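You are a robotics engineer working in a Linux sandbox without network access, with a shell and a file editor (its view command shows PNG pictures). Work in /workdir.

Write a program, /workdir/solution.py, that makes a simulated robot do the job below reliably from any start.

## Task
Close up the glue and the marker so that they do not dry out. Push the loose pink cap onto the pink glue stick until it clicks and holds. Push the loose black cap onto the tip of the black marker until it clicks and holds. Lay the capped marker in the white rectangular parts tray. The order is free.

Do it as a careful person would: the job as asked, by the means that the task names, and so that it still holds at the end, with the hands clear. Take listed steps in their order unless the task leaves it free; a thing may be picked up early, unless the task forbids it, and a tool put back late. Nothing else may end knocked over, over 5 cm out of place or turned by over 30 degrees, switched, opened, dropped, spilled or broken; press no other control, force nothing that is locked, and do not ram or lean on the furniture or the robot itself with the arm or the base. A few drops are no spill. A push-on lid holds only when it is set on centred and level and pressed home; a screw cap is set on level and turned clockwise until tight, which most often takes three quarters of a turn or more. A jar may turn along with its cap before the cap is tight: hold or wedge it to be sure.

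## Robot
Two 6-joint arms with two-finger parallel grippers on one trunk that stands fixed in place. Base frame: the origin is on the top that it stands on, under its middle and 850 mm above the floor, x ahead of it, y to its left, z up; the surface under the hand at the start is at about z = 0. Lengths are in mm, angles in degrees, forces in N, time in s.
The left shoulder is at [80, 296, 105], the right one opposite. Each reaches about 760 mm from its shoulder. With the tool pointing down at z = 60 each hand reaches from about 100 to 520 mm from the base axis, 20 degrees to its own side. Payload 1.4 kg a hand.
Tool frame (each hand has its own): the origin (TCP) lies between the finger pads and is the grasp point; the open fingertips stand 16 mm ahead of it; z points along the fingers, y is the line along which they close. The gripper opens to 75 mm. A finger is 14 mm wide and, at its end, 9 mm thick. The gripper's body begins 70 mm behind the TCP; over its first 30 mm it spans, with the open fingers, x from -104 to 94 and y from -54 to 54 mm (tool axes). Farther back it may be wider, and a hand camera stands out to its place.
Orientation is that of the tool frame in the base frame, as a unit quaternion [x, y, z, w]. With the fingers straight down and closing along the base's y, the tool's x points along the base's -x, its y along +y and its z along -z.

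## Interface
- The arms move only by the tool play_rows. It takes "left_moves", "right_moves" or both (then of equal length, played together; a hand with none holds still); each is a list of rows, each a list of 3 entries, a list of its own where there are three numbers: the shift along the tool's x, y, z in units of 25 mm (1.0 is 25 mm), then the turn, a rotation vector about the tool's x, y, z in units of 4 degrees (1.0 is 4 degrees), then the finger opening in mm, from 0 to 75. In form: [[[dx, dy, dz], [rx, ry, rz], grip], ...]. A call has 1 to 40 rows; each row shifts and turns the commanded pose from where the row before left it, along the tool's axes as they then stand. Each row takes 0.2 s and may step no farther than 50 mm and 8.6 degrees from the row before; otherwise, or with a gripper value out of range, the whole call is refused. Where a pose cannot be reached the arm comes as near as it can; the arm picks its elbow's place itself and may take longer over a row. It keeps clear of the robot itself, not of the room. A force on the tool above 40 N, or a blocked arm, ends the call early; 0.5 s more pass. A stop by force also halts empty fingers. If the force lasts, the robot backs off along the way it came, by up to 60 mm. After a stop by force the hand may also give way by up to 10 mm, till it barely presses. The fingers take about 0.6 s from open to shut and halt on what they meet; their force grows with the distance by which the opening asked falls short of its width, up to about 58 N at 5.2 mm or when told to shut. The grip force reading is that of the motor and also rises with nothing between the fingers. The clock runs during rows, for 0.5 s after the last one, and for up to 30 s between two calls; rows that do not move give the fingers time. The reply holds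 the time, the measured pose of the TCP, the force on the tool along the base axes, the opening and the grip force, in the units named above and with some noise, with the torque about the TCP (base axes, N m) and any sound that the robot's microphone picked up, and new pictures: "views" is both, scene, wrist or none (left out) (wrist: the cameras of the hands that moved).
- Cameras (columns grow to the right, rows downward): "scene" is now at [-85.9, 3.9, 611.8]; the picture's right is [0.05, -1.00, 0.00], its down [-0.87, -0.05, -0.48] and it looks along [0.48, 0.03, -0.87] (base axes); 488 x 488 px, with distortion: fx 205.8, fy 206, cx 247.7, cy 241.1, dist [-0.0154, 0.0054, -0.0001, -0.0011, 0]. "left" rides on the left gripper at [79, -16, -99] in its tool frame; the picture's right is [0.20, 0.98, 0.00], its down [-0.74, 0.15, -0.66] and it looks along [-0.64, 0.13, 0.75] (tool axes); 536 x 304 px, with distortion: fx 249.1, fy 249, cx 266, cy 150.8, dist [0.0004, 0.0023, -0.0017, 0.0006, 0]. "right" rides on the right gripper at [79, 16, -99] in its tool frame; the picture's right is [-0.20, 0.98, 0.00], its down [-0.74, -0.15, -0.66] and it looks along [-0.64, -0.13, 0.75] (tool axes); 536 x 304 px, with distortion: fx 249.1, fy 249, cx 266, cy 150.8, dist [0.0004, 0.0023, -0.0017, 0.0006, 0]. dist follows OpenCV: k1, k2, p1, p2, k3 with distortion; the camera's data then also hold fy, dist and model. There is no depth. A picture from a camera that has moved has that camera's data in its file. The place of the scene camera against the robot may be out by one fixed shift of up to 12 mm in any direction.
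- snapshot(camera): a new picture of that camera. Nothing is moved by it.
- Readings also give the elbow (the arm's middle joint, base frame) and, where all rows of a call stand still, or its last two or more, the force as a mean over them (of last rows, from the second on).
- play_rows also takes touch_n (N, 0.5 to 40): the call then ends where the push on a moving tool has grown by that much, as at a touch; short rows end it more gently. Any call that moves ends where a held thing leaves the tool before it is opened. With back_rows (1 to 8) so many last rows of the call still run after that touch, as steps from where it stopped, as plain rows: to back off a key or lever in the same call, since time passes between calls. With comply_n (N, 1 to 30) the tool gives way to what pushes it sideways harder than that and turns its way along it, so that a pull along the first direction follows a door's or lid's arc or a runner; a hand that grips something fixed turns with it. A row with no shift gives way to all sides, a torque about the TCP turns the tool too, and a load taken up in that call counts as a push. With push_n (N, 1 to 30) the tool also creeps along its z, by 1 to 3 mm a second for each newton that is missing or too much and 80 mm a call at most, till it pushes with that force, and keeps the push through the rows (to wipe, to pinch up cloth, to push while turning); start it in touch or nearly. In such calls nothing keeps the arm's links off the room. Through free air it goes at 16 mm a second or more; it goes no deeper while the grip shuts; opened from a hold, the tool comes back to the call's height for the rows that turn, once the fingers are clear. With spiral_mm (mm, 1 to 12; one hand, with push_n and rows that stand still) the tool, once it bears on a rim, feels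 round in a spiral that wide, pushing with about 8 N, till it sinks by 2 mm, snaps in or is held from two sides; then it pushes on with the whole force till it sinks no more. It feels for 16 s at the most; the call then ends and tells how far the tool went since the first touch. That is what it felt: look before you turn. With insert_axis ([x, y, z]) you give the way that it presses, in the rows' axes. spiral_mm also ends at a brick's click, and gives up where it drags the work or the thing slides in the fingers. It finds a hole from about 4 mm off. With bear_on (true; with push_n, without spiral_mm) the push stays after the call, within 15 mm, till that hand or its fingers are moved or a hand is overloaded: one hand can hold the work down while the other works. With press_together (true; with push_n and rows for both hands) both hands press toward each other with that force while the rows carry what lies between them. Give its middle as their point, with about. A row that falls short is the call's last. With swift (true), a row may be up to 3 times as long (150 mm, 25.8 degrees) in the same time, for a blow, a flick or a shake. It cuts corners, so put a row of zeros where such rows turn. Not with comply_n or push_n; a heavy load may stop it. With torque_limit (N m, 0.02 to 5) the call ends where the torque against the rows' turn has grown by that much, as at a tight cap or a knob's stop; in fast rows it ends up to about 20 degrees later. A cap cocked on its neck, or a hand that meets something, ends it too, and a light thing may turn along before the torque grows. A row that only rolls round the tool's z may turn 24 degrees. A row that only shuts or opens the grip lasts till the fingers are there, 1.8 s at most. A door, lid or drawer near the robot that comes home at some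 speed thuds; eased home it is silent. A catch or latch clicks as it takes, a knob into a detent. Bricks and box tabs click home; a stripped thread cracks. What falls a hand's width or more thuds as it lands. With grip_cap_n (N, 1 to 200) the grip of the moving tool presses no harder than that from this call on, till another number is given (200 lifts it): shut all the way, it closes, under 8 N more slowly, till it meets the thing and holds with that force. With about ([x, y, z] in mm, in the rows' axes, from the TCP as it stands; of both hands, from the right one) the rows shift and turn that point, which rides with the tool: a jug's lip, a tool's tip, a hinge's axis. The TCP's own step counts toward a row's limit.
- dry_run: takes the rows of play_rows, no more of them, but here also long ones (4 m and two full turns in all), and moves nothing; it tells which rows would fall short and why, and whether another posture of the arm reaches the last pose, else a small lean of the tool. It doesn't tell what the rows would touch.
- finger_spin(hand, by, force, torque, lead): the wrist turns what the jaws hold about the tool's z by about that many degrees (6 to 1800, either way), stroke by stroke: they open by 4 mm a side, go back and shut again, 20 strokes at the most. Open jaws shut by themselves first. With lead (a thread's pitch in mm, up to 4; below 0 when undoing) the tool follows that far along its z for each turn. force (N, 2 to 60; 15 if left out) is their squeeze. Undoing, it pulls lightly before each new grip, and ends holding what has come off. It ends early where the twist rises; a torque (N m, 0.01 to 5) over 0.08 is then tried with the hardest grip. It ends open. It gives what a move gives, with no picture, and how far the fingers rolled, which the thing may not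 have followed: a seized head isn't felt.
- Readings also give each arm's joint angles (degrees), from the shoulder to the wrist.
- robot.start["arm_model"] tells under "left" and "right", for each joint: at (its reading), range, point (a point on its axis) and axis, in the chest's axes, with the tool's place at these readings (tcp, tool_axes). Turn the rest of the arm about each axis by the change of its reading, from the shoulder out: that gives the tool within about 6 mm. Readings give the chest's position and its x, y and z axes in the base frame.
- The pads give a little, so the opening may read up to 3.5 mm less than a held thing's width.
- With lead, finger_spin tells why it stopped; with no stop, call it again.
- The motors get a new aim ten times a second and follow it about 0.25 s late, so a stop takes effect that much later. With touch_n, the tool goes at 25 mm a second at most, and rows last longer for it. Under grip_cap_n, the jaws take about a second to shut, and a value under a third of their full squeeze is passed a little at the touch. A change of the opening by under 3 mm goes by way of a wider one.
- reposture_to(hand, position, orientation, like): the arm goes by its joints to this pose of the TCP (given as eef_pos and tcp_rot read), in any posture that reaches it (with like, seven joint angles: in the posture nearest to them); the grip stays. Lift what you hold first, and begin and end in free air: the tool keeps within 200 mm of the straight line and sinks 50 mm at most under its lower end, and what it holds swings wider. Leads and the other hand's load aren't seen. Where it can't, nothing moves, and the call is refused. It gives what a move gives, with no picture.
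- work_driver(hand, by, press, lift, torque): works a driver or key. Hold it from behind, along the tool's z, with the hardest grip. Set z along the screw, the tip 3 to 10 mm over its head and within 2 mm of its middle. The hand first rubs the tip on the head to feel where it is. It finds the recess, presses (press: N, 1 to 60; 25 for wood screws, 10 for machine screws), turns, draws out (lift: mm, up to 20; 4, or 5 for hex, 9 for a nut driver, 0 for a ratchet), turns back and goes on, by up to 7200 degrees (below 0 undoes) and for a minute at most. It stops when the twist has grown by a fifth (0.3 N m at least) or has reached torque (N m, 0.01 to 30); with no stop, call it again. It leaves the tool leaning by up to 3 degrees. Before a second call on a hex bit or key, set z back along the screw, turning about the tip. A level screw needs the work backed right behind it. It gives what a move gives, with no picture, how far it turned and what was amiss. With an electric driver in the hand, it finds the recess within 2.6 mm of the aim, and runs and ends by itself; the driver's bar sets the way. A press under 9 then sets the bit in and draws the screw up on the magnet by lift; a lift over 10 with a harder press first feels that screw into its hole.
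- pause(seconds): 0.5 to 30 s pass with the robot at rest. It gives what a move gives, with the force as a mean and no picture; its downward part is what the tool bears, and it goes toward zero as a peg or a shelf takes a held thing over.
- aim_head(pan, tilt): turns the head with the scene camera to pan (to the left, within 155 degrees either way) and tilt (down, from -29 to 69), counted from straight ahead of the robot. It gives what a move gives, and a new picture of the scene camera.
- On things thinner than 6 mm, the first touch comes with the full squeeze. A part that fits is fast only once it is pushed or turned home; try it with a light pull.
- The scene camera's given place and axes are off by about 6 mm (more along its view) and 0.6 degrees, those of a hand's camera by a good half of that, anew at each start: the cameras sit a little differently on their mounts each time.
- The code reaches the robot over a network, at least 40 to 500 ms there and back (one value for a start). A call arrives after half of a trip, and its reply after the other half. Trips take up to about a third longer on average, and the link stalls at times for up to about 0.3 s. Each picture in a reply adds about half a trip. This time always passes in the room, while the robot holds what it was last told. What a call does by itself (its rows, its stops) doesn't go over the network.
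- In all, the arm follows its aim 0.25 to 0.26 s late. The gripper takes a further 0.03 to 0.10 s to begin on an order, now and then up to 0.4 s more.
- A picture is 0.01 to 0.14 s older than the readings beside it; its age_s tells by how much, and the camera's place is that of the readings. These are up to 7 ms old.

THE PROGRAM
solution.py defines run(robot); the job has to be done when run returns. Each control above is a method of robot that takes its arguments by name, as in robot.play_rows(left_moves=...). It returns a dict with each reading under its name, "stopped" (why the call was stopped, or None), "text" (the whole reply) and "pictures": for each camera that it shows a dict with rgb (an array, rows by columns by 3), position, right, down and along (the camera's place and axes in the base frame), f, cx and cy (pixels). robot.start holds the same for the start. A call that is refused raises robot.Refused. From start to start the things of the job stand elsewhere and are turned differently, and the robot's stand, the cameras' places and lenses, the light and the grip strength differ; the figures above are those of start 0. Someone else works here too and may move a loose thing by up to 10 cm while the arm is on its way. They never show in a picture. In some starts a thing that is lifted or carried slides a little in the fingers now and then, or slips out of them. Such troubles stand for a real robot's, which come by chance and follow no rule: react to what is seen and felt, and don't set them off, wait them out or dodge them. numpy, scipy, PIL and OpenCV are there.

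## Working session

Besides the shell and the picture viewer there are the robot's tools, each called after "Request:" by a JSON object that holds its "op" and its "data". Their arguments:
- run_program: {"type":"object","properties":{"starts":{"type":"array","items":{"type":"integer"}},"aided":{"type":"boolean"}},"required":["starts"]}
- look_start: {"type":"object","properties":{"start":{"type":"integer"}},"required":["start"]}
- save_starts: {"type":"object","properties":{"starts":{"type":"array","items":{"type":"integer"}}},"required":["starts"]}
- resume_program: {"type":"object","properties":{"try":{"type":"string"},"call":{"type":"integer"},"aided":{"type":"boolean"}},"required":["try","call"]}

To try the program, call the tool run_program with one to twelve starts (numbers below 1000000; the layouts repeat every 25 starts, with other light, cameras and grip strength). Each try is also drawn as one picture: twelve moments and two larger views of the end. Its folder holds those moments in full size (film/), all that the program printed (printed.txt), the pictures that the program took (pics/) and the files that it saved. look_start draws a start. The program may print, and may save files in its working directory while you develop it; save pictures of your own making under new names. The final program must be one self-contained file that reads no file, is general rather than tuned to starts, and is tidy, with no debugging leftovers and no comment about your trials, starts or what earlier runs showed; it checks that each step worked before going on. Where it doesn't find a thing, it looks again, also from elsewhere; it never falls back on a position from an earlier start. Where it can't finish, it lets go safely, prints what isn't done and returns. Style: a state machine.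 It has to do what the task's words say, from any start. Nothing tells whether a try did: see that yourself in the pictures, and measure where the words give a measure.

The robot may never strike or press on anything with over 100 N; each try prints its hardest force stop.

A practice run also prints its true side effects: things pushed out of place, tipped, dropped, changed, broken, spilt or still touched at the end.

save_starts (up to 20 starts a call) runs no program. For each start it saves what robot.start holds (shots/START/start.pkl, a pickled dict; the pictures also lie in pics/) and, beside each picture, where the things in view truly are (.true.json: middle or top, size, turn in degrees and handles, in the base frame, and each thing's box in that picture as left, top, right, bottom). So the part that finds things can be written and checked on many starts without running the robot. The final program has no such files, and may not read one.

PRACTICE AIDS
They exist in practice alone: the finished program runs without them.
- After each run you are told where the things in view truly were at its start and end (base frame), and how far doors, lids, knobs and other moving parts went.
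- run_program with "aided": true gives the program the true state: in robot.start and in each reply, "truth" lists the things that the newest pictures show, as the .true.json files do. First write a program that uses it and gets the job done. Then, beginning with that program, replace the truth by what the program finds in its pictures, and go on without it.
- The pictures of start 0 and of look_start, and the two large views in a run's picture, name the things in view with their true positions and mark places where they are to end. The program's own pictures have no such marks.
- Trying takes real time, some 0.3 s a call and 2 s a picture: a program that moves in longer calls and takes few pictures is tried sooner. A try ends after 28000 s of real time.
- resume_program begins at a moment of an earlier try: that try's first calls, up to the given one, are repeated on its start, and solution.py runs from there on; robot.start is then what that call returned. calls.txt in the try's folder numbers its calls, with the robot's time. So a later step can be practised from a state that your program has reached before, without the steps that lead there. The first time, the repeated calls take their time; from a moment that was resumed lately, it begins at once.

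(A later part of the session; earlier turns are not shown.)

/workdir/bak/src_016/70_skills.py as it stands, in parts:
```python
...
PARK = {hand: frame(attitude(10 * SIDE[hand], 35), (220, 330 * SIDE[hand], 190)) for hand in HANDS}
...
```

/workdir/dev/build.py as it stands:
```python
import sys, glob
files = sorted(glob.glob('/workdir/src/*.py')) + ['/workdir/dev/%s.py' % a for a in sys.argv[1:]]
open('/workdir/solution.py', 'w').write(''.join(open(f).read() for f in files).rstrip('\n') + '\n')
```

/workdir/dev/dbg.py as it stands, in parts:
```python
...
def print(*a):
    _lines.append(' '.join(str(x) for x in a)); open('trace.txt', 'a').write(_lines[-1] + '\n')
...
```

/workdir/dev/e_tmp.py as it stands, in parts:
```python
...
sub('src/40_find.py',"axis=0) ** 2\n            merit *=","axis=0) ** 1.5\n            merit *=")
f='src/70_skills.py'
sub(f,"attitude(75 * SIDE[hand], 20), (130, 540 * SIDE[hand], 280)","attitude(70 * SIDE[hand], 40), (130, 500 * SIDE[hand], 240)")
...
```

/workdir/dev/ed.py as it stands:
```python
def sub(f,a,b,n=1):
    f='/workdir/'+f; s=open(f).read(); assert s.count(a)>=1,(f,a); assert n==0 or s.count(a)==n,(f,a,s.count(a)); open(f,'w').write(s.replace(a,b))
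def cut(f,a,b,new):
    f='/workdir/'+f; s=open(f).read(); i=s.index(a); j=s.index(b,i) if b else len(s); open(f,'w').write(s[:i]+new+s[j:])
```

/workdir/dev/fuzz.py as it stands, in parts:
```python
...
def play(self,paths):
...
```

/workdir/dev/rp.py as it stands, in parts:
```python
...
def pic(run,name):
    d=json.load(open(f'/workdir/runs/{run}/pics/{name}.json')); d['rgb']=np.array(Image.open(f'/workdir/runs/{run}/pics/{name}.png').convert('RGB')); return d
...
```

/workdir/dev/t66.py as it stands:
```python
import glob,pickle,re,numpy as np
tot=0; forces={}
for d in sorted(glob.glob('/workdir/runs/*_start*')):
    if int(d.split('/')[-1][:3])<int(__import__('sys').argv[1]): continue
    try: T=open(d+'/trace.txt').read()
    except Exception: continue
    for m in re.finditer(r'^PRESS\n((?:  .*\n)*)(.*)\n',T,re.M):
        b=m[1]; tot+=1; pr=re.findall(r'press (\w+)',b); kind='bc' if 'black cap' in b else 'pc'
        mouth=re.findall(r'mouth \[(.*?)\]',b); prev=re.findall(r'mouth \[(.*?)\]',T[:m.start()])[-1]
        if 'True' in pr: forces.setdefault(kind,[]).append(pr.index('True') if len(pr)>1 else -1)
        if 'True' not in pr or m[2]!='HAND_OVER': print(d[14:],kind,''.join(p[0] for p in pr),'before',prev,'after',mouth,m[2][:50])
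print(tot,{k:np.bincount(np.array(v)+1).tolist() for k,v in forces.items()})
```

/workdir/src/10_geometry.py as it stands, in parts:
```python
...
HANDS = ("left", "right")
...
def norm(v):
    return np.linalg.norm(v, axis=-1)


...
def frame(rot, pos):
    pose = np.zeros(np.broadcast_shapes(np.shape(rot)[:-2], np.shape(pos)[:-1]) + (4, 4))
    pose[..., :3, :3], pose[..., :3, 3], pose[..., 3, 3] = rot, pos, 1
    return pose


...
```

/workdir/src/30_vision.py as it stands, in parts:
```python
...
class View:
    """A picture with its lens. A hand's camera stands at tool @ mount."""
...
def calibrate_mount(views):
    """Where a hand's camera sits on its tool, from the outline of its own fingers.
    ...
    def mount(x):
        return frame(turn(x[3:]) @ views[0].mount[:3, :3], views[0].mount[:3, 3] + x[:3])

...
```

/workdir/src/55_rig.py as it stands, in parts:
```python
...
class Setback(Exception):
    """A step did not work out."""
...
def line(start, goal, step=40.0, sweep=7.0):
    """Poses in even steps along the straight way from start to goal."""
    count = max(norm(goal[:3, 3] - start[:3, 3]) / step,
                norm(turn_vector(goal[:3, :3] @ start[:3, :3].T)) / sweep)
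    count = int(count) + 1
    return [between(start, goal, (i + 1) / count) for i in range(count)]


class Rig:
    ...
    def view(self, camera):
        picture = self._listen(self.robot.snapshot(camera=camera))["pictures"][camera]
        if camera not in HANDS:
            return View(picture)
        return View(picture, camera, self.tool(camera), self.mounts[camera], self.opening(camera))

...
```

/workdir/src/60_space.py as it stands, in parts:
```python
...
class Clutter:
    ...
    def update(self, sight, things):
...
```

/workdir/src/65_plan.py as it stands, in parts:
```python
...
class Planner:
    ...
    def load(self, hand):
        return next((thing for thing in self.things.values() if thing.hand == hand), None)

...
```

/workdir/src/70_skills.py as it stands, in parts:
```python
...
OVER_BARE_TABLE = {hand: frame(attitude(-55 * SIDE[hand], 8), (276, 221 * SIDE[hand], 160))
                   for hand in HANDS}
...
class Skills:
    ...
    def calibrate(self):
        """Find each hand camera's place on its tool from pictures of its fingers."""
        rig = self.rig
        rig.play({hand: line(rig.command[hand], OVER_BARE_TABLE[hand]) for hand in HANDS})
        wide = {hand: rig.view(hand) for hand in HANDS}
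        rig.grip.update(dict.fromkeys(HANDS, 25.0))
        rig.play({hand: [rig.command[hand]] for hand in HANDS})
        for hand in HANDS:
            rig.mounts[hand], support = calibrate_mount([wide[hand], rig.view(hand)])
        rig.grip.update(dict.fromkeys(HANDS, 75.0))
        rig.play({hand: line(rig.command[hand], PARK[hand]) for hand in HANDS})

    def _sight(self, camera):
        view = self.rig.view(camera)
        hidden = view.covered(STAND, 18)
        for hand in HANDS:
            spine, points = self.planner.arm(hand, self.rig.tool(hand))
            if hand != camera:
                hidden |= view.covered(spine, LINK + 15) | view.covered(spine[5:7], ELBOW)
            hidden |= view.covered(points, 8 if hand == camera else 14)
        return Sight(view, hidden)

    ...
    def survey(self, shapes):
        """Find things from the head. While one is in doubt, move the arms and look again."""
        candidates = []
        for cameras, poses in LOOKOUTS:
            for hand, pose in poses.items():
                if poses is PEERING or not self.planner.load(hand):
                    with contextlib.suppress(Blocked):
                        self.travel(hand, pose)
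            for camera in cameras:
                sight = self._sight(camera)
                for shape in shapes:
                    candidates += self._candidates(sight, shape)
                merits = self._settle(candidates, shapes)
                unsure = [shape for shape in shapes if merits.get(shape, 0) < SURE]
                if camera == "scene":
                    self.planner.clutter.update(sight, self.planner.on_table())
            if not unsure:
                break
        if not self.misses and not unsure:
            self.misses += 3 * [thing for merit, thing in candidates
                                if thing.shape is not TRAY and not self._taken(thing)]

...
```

```bash
cd /workdir; ls runs/039_start108 | grep -v '^fit' ; ls runs/039_start108/pics | head -14; cat runs/039_start108/pics/$(ls runs/039_start108/pics | grep json | sed -n 5p) | head -40; head -12 runs/039_start108/calls.txt | cut -c1-200; grep -h mount runs/0[12]*/trace.txt | head -5; cat dev/rp.py | head -40
```

```text
calls.txt
film
film.png
log.pkl
pics
printed.txt
solution.py
trace.txt
000_left.json
000_left.png
000_right.json
000_right.png
000_scene.json
000_scene.png
002_left.json
002_left.png
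003_right.json
003_right.png
005_left.json
005_left.png
006_right.json
006_right.png
{"position": [210.9, -286.4, 246.5], "right": [-0.6823, 0.7306, 0.027], "down": [0.4953, 0.4349, 0.752], "along": [0.5376, 0.5265, -0.6586], "f": 249.1, "cx": 266.0, "cy": 150.8, "fy": 249.0, "dist": [0.0004, 0.0023, -0.0017, 0.0006, 0], "model": "radial", "age_s": 0.108}1 2.3 s play_rows
2 2.3 s snapshot
3 2.5 s snapshot
4 3.9 s play_rows
5 4.0 s snapshot
6 4.2 s snapshot
7 6.9 s play_rows
8 7.0 s snapshot
9 23.8 s play_rows
10 23.9 s snapshot
11 26.7 s play_rows
12 27.5 s play_rows
mount left 0.93
mount right 0.91
mount left 0.91
mount right 0.95
mount left 0.84
# replay helpers: rebuild the planner's state from a debug try
from tools import *
import sim, os
from PIL import Image
def pic(run,name):
    d=json.load(open(f'/workdir/runs/{run}/pics/{name}.json')); d['rgb']=np.array(Image.open(f'/workdir/runs/{run}/pics/{name}.png').convert('RGB')); return d
def skills(run):
    L=pickle.load(open(f'/workdir/runs/{run}/log.pkl','rb')); k=int(run.split('start')[1])
    s=pickle.load(open(f'/workdir/shots/{k}/start.pkl','rb'))
    S=Skills(sim.FakeRobot(s))
    for f in sorted(glob.glob(f'/workdir/runs/{run}/fit*.pkl')):
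        for v in pickle.load(open(f,'rb'))['views']: S.rig.mounts[v['hand']]=v['mount']
        if all(m is not None for m in S.rig.mounts.values()): break
    return S,L
def at(S,L,t):
    r,c,_=[l for l in L if l[0]['time_s']<=t][-1]
    S.rig.reply=r; S.rig.command=dict(c)
    for h in HANDS: S.rig.grip[h]=r[h+'_opening']
def sight(S,run,name):
    S.rig.view=lambda c: View(pic(run,name))
    return S._sight('scene')
```

```bash
cd /workdir; cat > dev/lint.py <<'E'
import ast, sys, collections
src = open('/workdir/solution.py').read(); tree = ast.parse(src)
loads = collections.Counter()
for n in ast.walk(tree):
    if isinstance(n, ast.Name) and isinstance(n.ctx, ast.Load): loads[n.id] += 1
    if isinstance(n, ast.Attribute) and isinstance(n.ctx, ast.Load): loads[n.attr] += 1
for n in ast.walk(tree):
    if isinstance(n, (ast.FunctionDef, ast.ClassDef)) and not loads[n.name] and not n.name.startswith('__'): print('unused def', n.name, n.lineno)
    if isinstance(n, ast.Attribute) and isinstance(n.ctx, ast.Store) and not loads[n.attr]: print('unused attr', n.attr, n.lineno)
    if isinstance(n, (ast.Import, ast.ImportFrom)):
        for a in n.names:
            if not loads[a.asname or a.name]: print('unused import', a.name)
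for n in tree.body:
    if isinstance(n, ast.Assign):
        for t in ast.walk(n):
            if isinstance(t, ast.Name) and isinstance(t.ctx, ast.Store) and not loads[t.id]: print('unused global', t.id, t.lineno)
for f in ast.walk(tree):
    if isinstance(f, ast.FunctionDef):
        l = {n.id for n in ast.walk(f) if isinstance(n, ast.Name) and isinstance(n.ctx, ast.Load)}
        s = {n.id for n in ast.walk(f) if isinstance(n, ast.Name) and isinstance(n.ctx, ast.Store)} | {a.arg for a in f.args.args}
        for v in s - l:
            if not v.startswith('_') and v not in ('self', 'cls'): print('unused local', v, 'in', f.name, f.lineno)
print('long', [i + 1 for i, l in enumerate(src.split('\n')) if len(l) > 100])
E
python dev/lint.py; grep -n "open(\|pickle\|imwrite\|truth" solution.py
```

```text
unused def prepare 1946
unused def choose 1986
unused def press 2111
unused def lay 2120
unused def recover 2130
unused def give_up 2140
unused local support in calibrate 1536
unused local merit in survey 1587
long []
```

```bash
cd /workdir/dev; cat > t70.py <<'E'
from rp import *
import sys
out=[]
for d in sorted(glob.glob('/workdir/runs/03[5-9]_start*')):
    run=os.path.basename(d)
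    try: L=pickle.load(open(d+'/log.pkl','rb'))
    except Exception: continue
    row=[]
    try:
        for h,(a,b) in (('left',('002','005')),('right',('003','006'))):
            vs=[]
            for n,l in ((a,L[0]),(b,L[1])):
                r=l[0]; tool=frame(Rotation.from_quat(r[h+'_tcp_rot']).as_matrix(), r[h+'_eef_pos'])
                vs.append(View(pic(run,f'{n}_{h}'),h,tool,None,r[h+'_opening']))
            m,s=calibrate_mount(vs); row.append((round(float(s),2), round(float(norm(m[:3,3]-vs[0].mount[:3,3])),1)))
    except Exception as e: print(run,e); continue
    out+=row
a=np.array(out); print(len(a), np.sort(a[:,0])[:20], np.median(a[:,0]), np.sort(a[:,1])[-10:])
E
time python t70.py
```

```text
035_start84 [Errno 2] No such file or directory: '/workdir/runs/035_start84/pics/002_left.json'
036_start95 [Errno 2] No such file or directory: '/workdir/runs/036_start95/pics/005_left.json'
038_start100 [Errno 2] No such file or directory: '/workdir/runs/038_start100/pics/005_left.json'
038_start95 [Errno 2] No such file or directory: '/workdir/runs/038_start95/pics/005_left.json'
039_start109 [Errno 2] No such file or directory: '/workdir/runs/039_start109/pics/006_right.json'
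039_start112 [Errno 2] No such file or directory: '/workdir/runs/039_start112/pics/005_left.json'
62 [0.84 0.86 0.87 0.88 0.88 0.88 0.88 0.88 0.88 0.88 0.89 0.89 0.89 0.89 0.89 0.89 0.89 0.89 0.89 0.89] 0.905 [ 6.1  6.1  6.2  6.3  6.6  6.8  7.2  7.6  9.3 12.8]
real	0m14.239s
user	0m13.295s
sys	0m0.929s
```

```bash
cd /workdir/dev; python tr.py 39 117 | cut -c1-260 | head -70; echo; python tr.py 39 111 | cut -c1-260 | head -80; python t66.py 39 | tail -14
```

```text
24 {'bc': [0, 0, 3, 8, 0, 0, 0, 0, 1], 'pc': [0, 0, 8, 2, 2]}Traceback (most recent call last):
  File "/workdir/dev/tr.py", line 3, in <module>
    L=open(glob.glob(f'/workdir/runs/{sys.argv[1]}_start{sys.argv[2]}/trace.txt')[0]).read().splitlines()
           ~~~~~~~~~~~~~~~~~~~~~~~~~~~~~~~~~~~~~~~~~~~~~~~~~~~~~~~~~~~~~~~~~~~~~~^^^
IndexError: list index out of range
Traceback (most recent call last):
  File "/workdir/dev/tr.py", line 3, in <module>
    L=open(glob.glob(f'/workdir/runs/{sys.argv[1]}_start{sys.argv[2]}/trace.txt')[0]).read().splitlines()
           ~~~~~~~~~~~~~~~~~~~~~~~~~~~~~~~~~~~~~~~~~~~~~~~~~~~~~~~~~~~~~~~~~~~~~~^^^
IndexError: list index out of range
```

View /workdir/runs/039_start117/film.png

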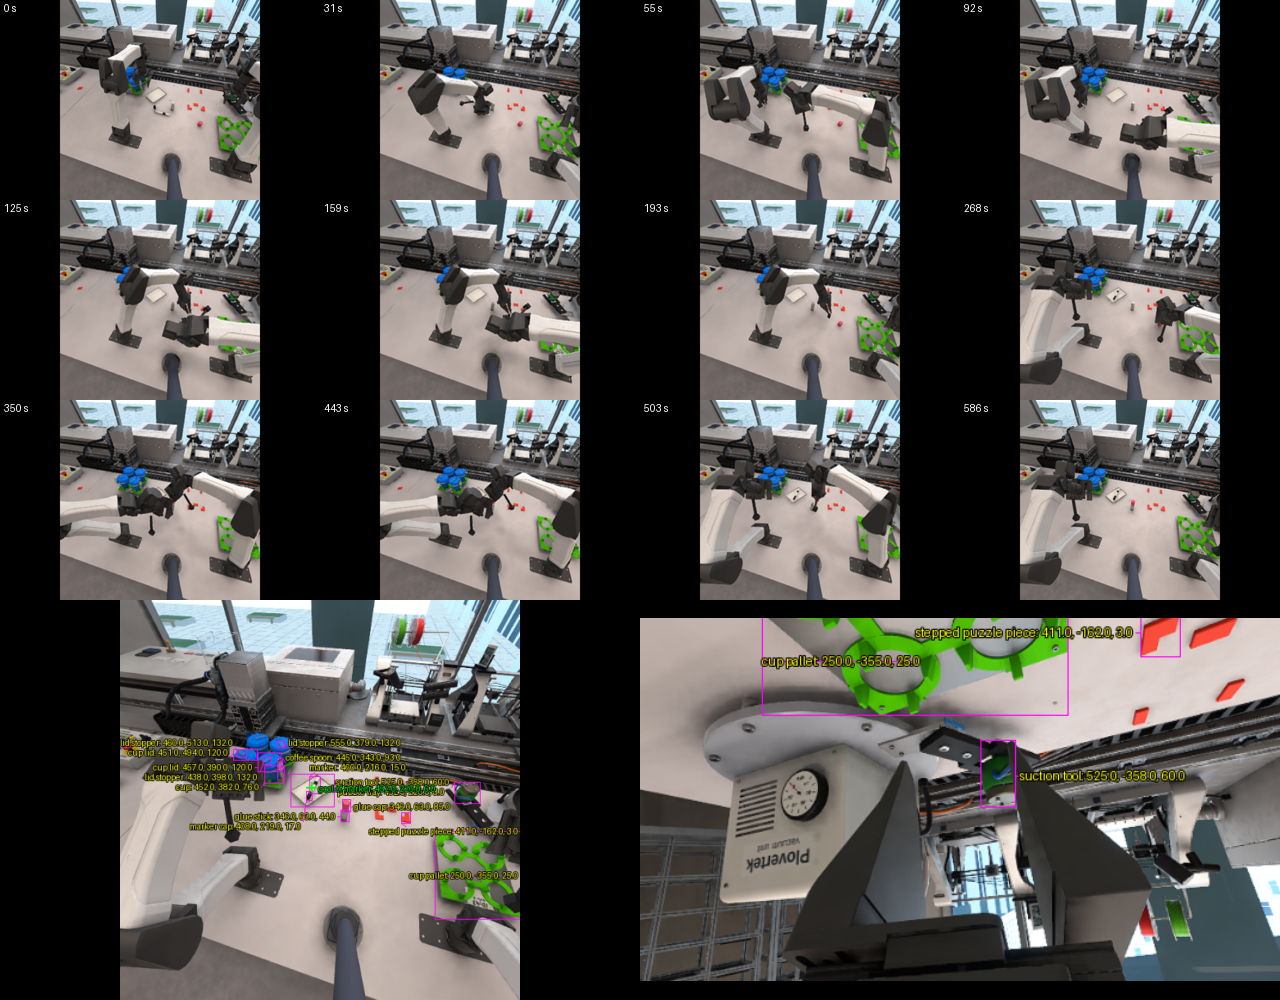

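```bash
cd /workdir/dev; python tr.py 039 117 | cut -c1-260 | head -70; echo; python tr.py 039 111 | cut -c1-260 | head -80; ls ../runs/039_start117/film; grep -n "spare" -B6 ../runs/039_start117/trace.txt | cut -c1-200
```

```text
PREPARE <s pc1.02(260,-151) bc0.99(308,181) mk0.88(276,117 ax-0.0,1.0) gs0.78(330,51)> | plan 0.41 mk l s103 | plan 1.0 bc r s30
PICK #3 | plan 1.0 bc r s30
PICK | short 4.9 #9
MEET | plan 0.91 [([281.,-42.,118.]),([175.,-35.,168.])] [28,103] #12 SLIDE_ON #20 PRESS | ! 174.8 [snap] #21
LAY | plan 0.92 [418. 211. 28.] | spare 4.7 #24 | plan 1.0 pc r s27
PICK #28
MEET | plan 1.0 [([233.,92.,137.]),([328.,47.,161.])] [29] #29 SLIDE_ON | !! pc does not go on #53 RECOVER <s CM0.86(446,207 ax-1.0,0.1)>
MEET | plan 0.99 [([329.,182.,149.]),([332.,52.,158.])] [27] #54 SLIDE_ON #60 PRESS | ! 560.4 [snap] #71 RECOVER <s CG1.02(337,53)> | end DONE t585


PREPARE <s bc1.05(318,145) pc1.01(273,-182) mk0.85(288,82 ax-0.0,1.0) gs0.66(155,-3)> | plan 0.94 mk l s93 | plan 1.0 bc r s29
PICK #4 | plan 1.0 bc r s29
PICK #9
MEET | plan 0.49 [([288.,191.,95.]),([296.,95.,157.])] [30,103] #16 SLIDE_ON #52 PRESS | ! 333.6 [snap] #53
LAY | plan 0.89 [534. 86. 30.] | spare -0.5 #56 | plan 1.0 pc r s26
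PICK #61
MEET | plan 1.0 [([ 63.,55.,141.]),([154.,-6.,161.])] [29] #62 SLIDE_ON #67 PRESS | ! 485.6 [snap] #68 RECOVER <s CG1.00(159,-4) CM0.81(542,105 ax-0.5,-0.8)> | end DONE t508
00_0s.png
01_31s.png
02_55s.png
03_92s.png
04_125s.png
05_159s.png
06_193s.png
07_268s.png
08_350s.png
09_443s.png
10_503s.png
11_586s.png
83-  plan 0.92 [418. 211.  28.]
84-  fit 22 ['tray', 'capped marker'] 30 l1:0.94/108 l0:0.98/149 l[-20.1  -5.3  -0.2  -2.5  -3.8  -0.5] 24.1s
85-  fit 23 ['tray', 'capped marker'] 7 l1:0.95/109 l0:0.92/132 l[-13.9  -7.    0.8  -1.8  -3.6  -0.2] 6.4s
86-  lower 2.1 2.5
87-  lower 0.8 1.4
88-  fit 24 ['capped marker', 'tray'] 15 l0:0.74/142 l1:0.93/191 l[-16.5  -1.1   0.1  -2.5  -4.   -0.2] 14.1s
89:  spare 4.7
```

```bash
cd /workdir/dev; cat ../runs/039_start117/printed.txt | cut -c1-600; python - <<'E'
import cv2, pickle, numpy as np
ims=[]
for run,n in (('039_start117',24),('039_start111',56)):
    d=pickle.load(open(f'/workdir/runs/{run}/fit{n:03d}.pkl','rb'))
    ims.append(cv2.resize(d['views'][0]['rgb'][...,::-1],None,fx=2,fy=2,interpolation=cv2.INTER_CUBIC))
    print([(a,b[:3,3].round(1),b[:3,2].round(2),b[:3,0].round(2)) for a,b,c in d['out']])
cv2.imwrite('/tmp/a.png',np.vstack(ims))
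E
```

```text
SLIDE_ON: the pink cap does not go on | end DONE t585
[('capped marker', array([510. , 204.4,  11. ]), array([-1.  ,  0.1 ,  0.01]), array([ 0.01, -0.  ,  1.  ])), ('tray', array([4.412e+02, 2.148e+02, 2.000e-01]), array([-0., -0.,  1.]), array([-0.82,  0.57, -0.  ]))]
[('capped marker', array([582.5, 154. ,  11.5]), array([-0.57, -0.82,  0.  ]), array([0., 0., 1.])), ('tray', array([5.58e+02, 9.17e+01, 2.00e-01]), array([ 0., -0.,  1.]), array([ 0.89,  0.45, -0.  ]))]
```

View /tmp/a.png

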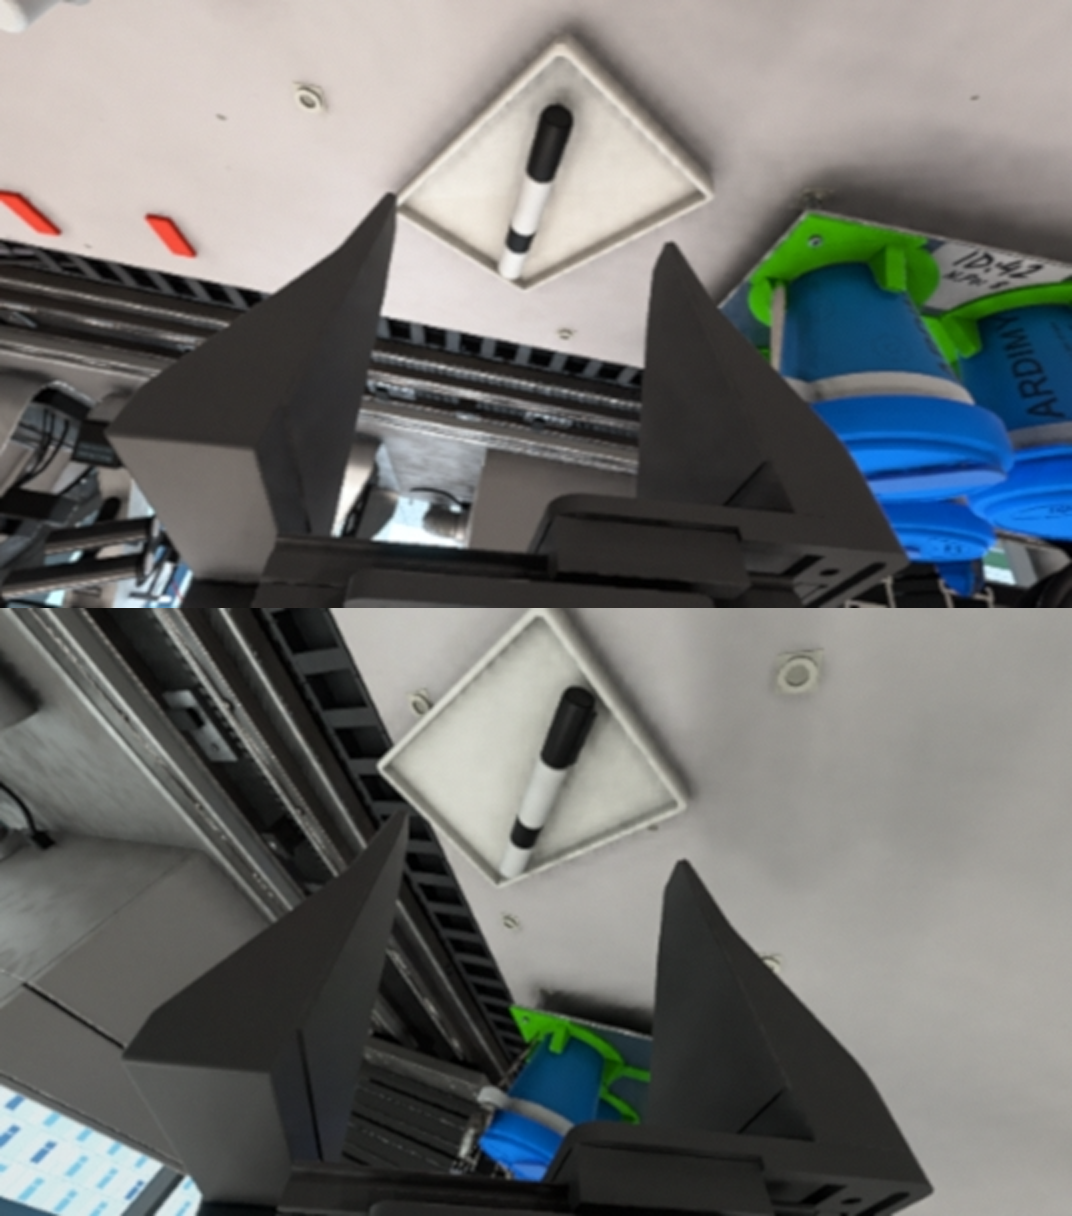

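```bash
cd /workdir/dev; cat > /tmp/e.py <<'E'
from ed import *
cut('src/70_skills.py', '        rig = self.rig\n        rig.play({hand: line(rig.command[hand], OVER_BARE_TABLE', '    def _sight(', '''        rig, views = self.rig, {hand: [] for hand in HANDS}
        for opening in (75.0, 25.0):
            rig.grip.update(dict.fromkeys(HANDS, opening))
            rig.play({hand: line(rig.command[hand], OVER_BARE_TABLE[hand]) for hand in HANDS})
            for hand in HANDS:
                views[hand].append(rig.view(hand))
        rig.grip.update(dict.fromkeys(HANDS, 75.0))
        rig.play({hand: line(rig.command[hand], PARK[hand]) for hand in HANDS})
        for hand in HANDS:
            mount, support = calibrate_mount(views[hand])
            if support < 0.4:
                raise Setback(f"the {hand} camera does not see its fingers")
            rig.mounts[hand] = mount

''')
sub('src/70_skills.py', '[thing for merit, thing in candidates\n', '[thing for _, thing in candidates\n')
E
cat ed.py; PYTHONPATH=.:$PYTHONPATH python /tmp/e.py; cd ..; diff -r src bak/src_039; python dev/build.py; python dev/lint.py; python -c "import solution"; rm -rf __pycache__
```

```text
def sub(f,a,b,n=1):
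    f='/workdir/'+f; s=open(f).read(); assert s.count(a)>=1,(f,a); assert n==0 or s.count(a)==n,(f,a,s.count(a)); open(f,'w').write(s.replace(a,b))
def cut(f,a,b,new):
    f='/workdir/'+f; s=open(f).read(); i=s.index(a); j=s.index(b,i) if b else len(s); open(f,'w').write(s[:i]+new+s[j:])
diff -r src/70_skills.py bak/src_039/70_skills.py
34,39c34,40
<         rig, views = self.rig, {hand: [] for hand in HANDS}
<         for opening in (75.0, 25.0):
<             rig.grip.update(dict.fromkeys(HANDS, opening))
<             rig.play({hand: line(rig.command[hand], OVER_BARE_TABLE[hand]) for hand in HANDS})
<             for hand in HANDS:
<                 views[hand].append(rig.view(hand))
---
>         rig = self.rig
>         rig.play({hand: line(rig.command[hand], OVER_BARE_TABLE[hand]) for hand in HANDS})
>         wide = {hand: rig.view(hand) for hand in HANDS}
>         rig.grip.update(dict.fromkeys(HANDS, 25.0))
>         rig.play({hand: [rig.command[hand]] for hand in HANDS})
>         for hand in HANDS:
>             rig.mounts[hand], support = calibrate_mount([wide[hand], rig.view(hand)])
42,46d42
<         for hand in HANDS:
<             mount, support = calibrate_mount(views[hand])
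<             if support < 0.4:
<                 raise Setback(f"the {hand} camera does not see its fingers")
<             rig.mounts[hand] = mount
106c102
<             self.misses += 3 * [thing for _, thing in candidates
---
>             self.misses += 3 * [thing for merit, thing in candidates
unused def prepare 1950
unused def choose 1990
unused def press 2115
unused def lay 2124
unused def recover 2134
unused def give_up 2144
long []
```

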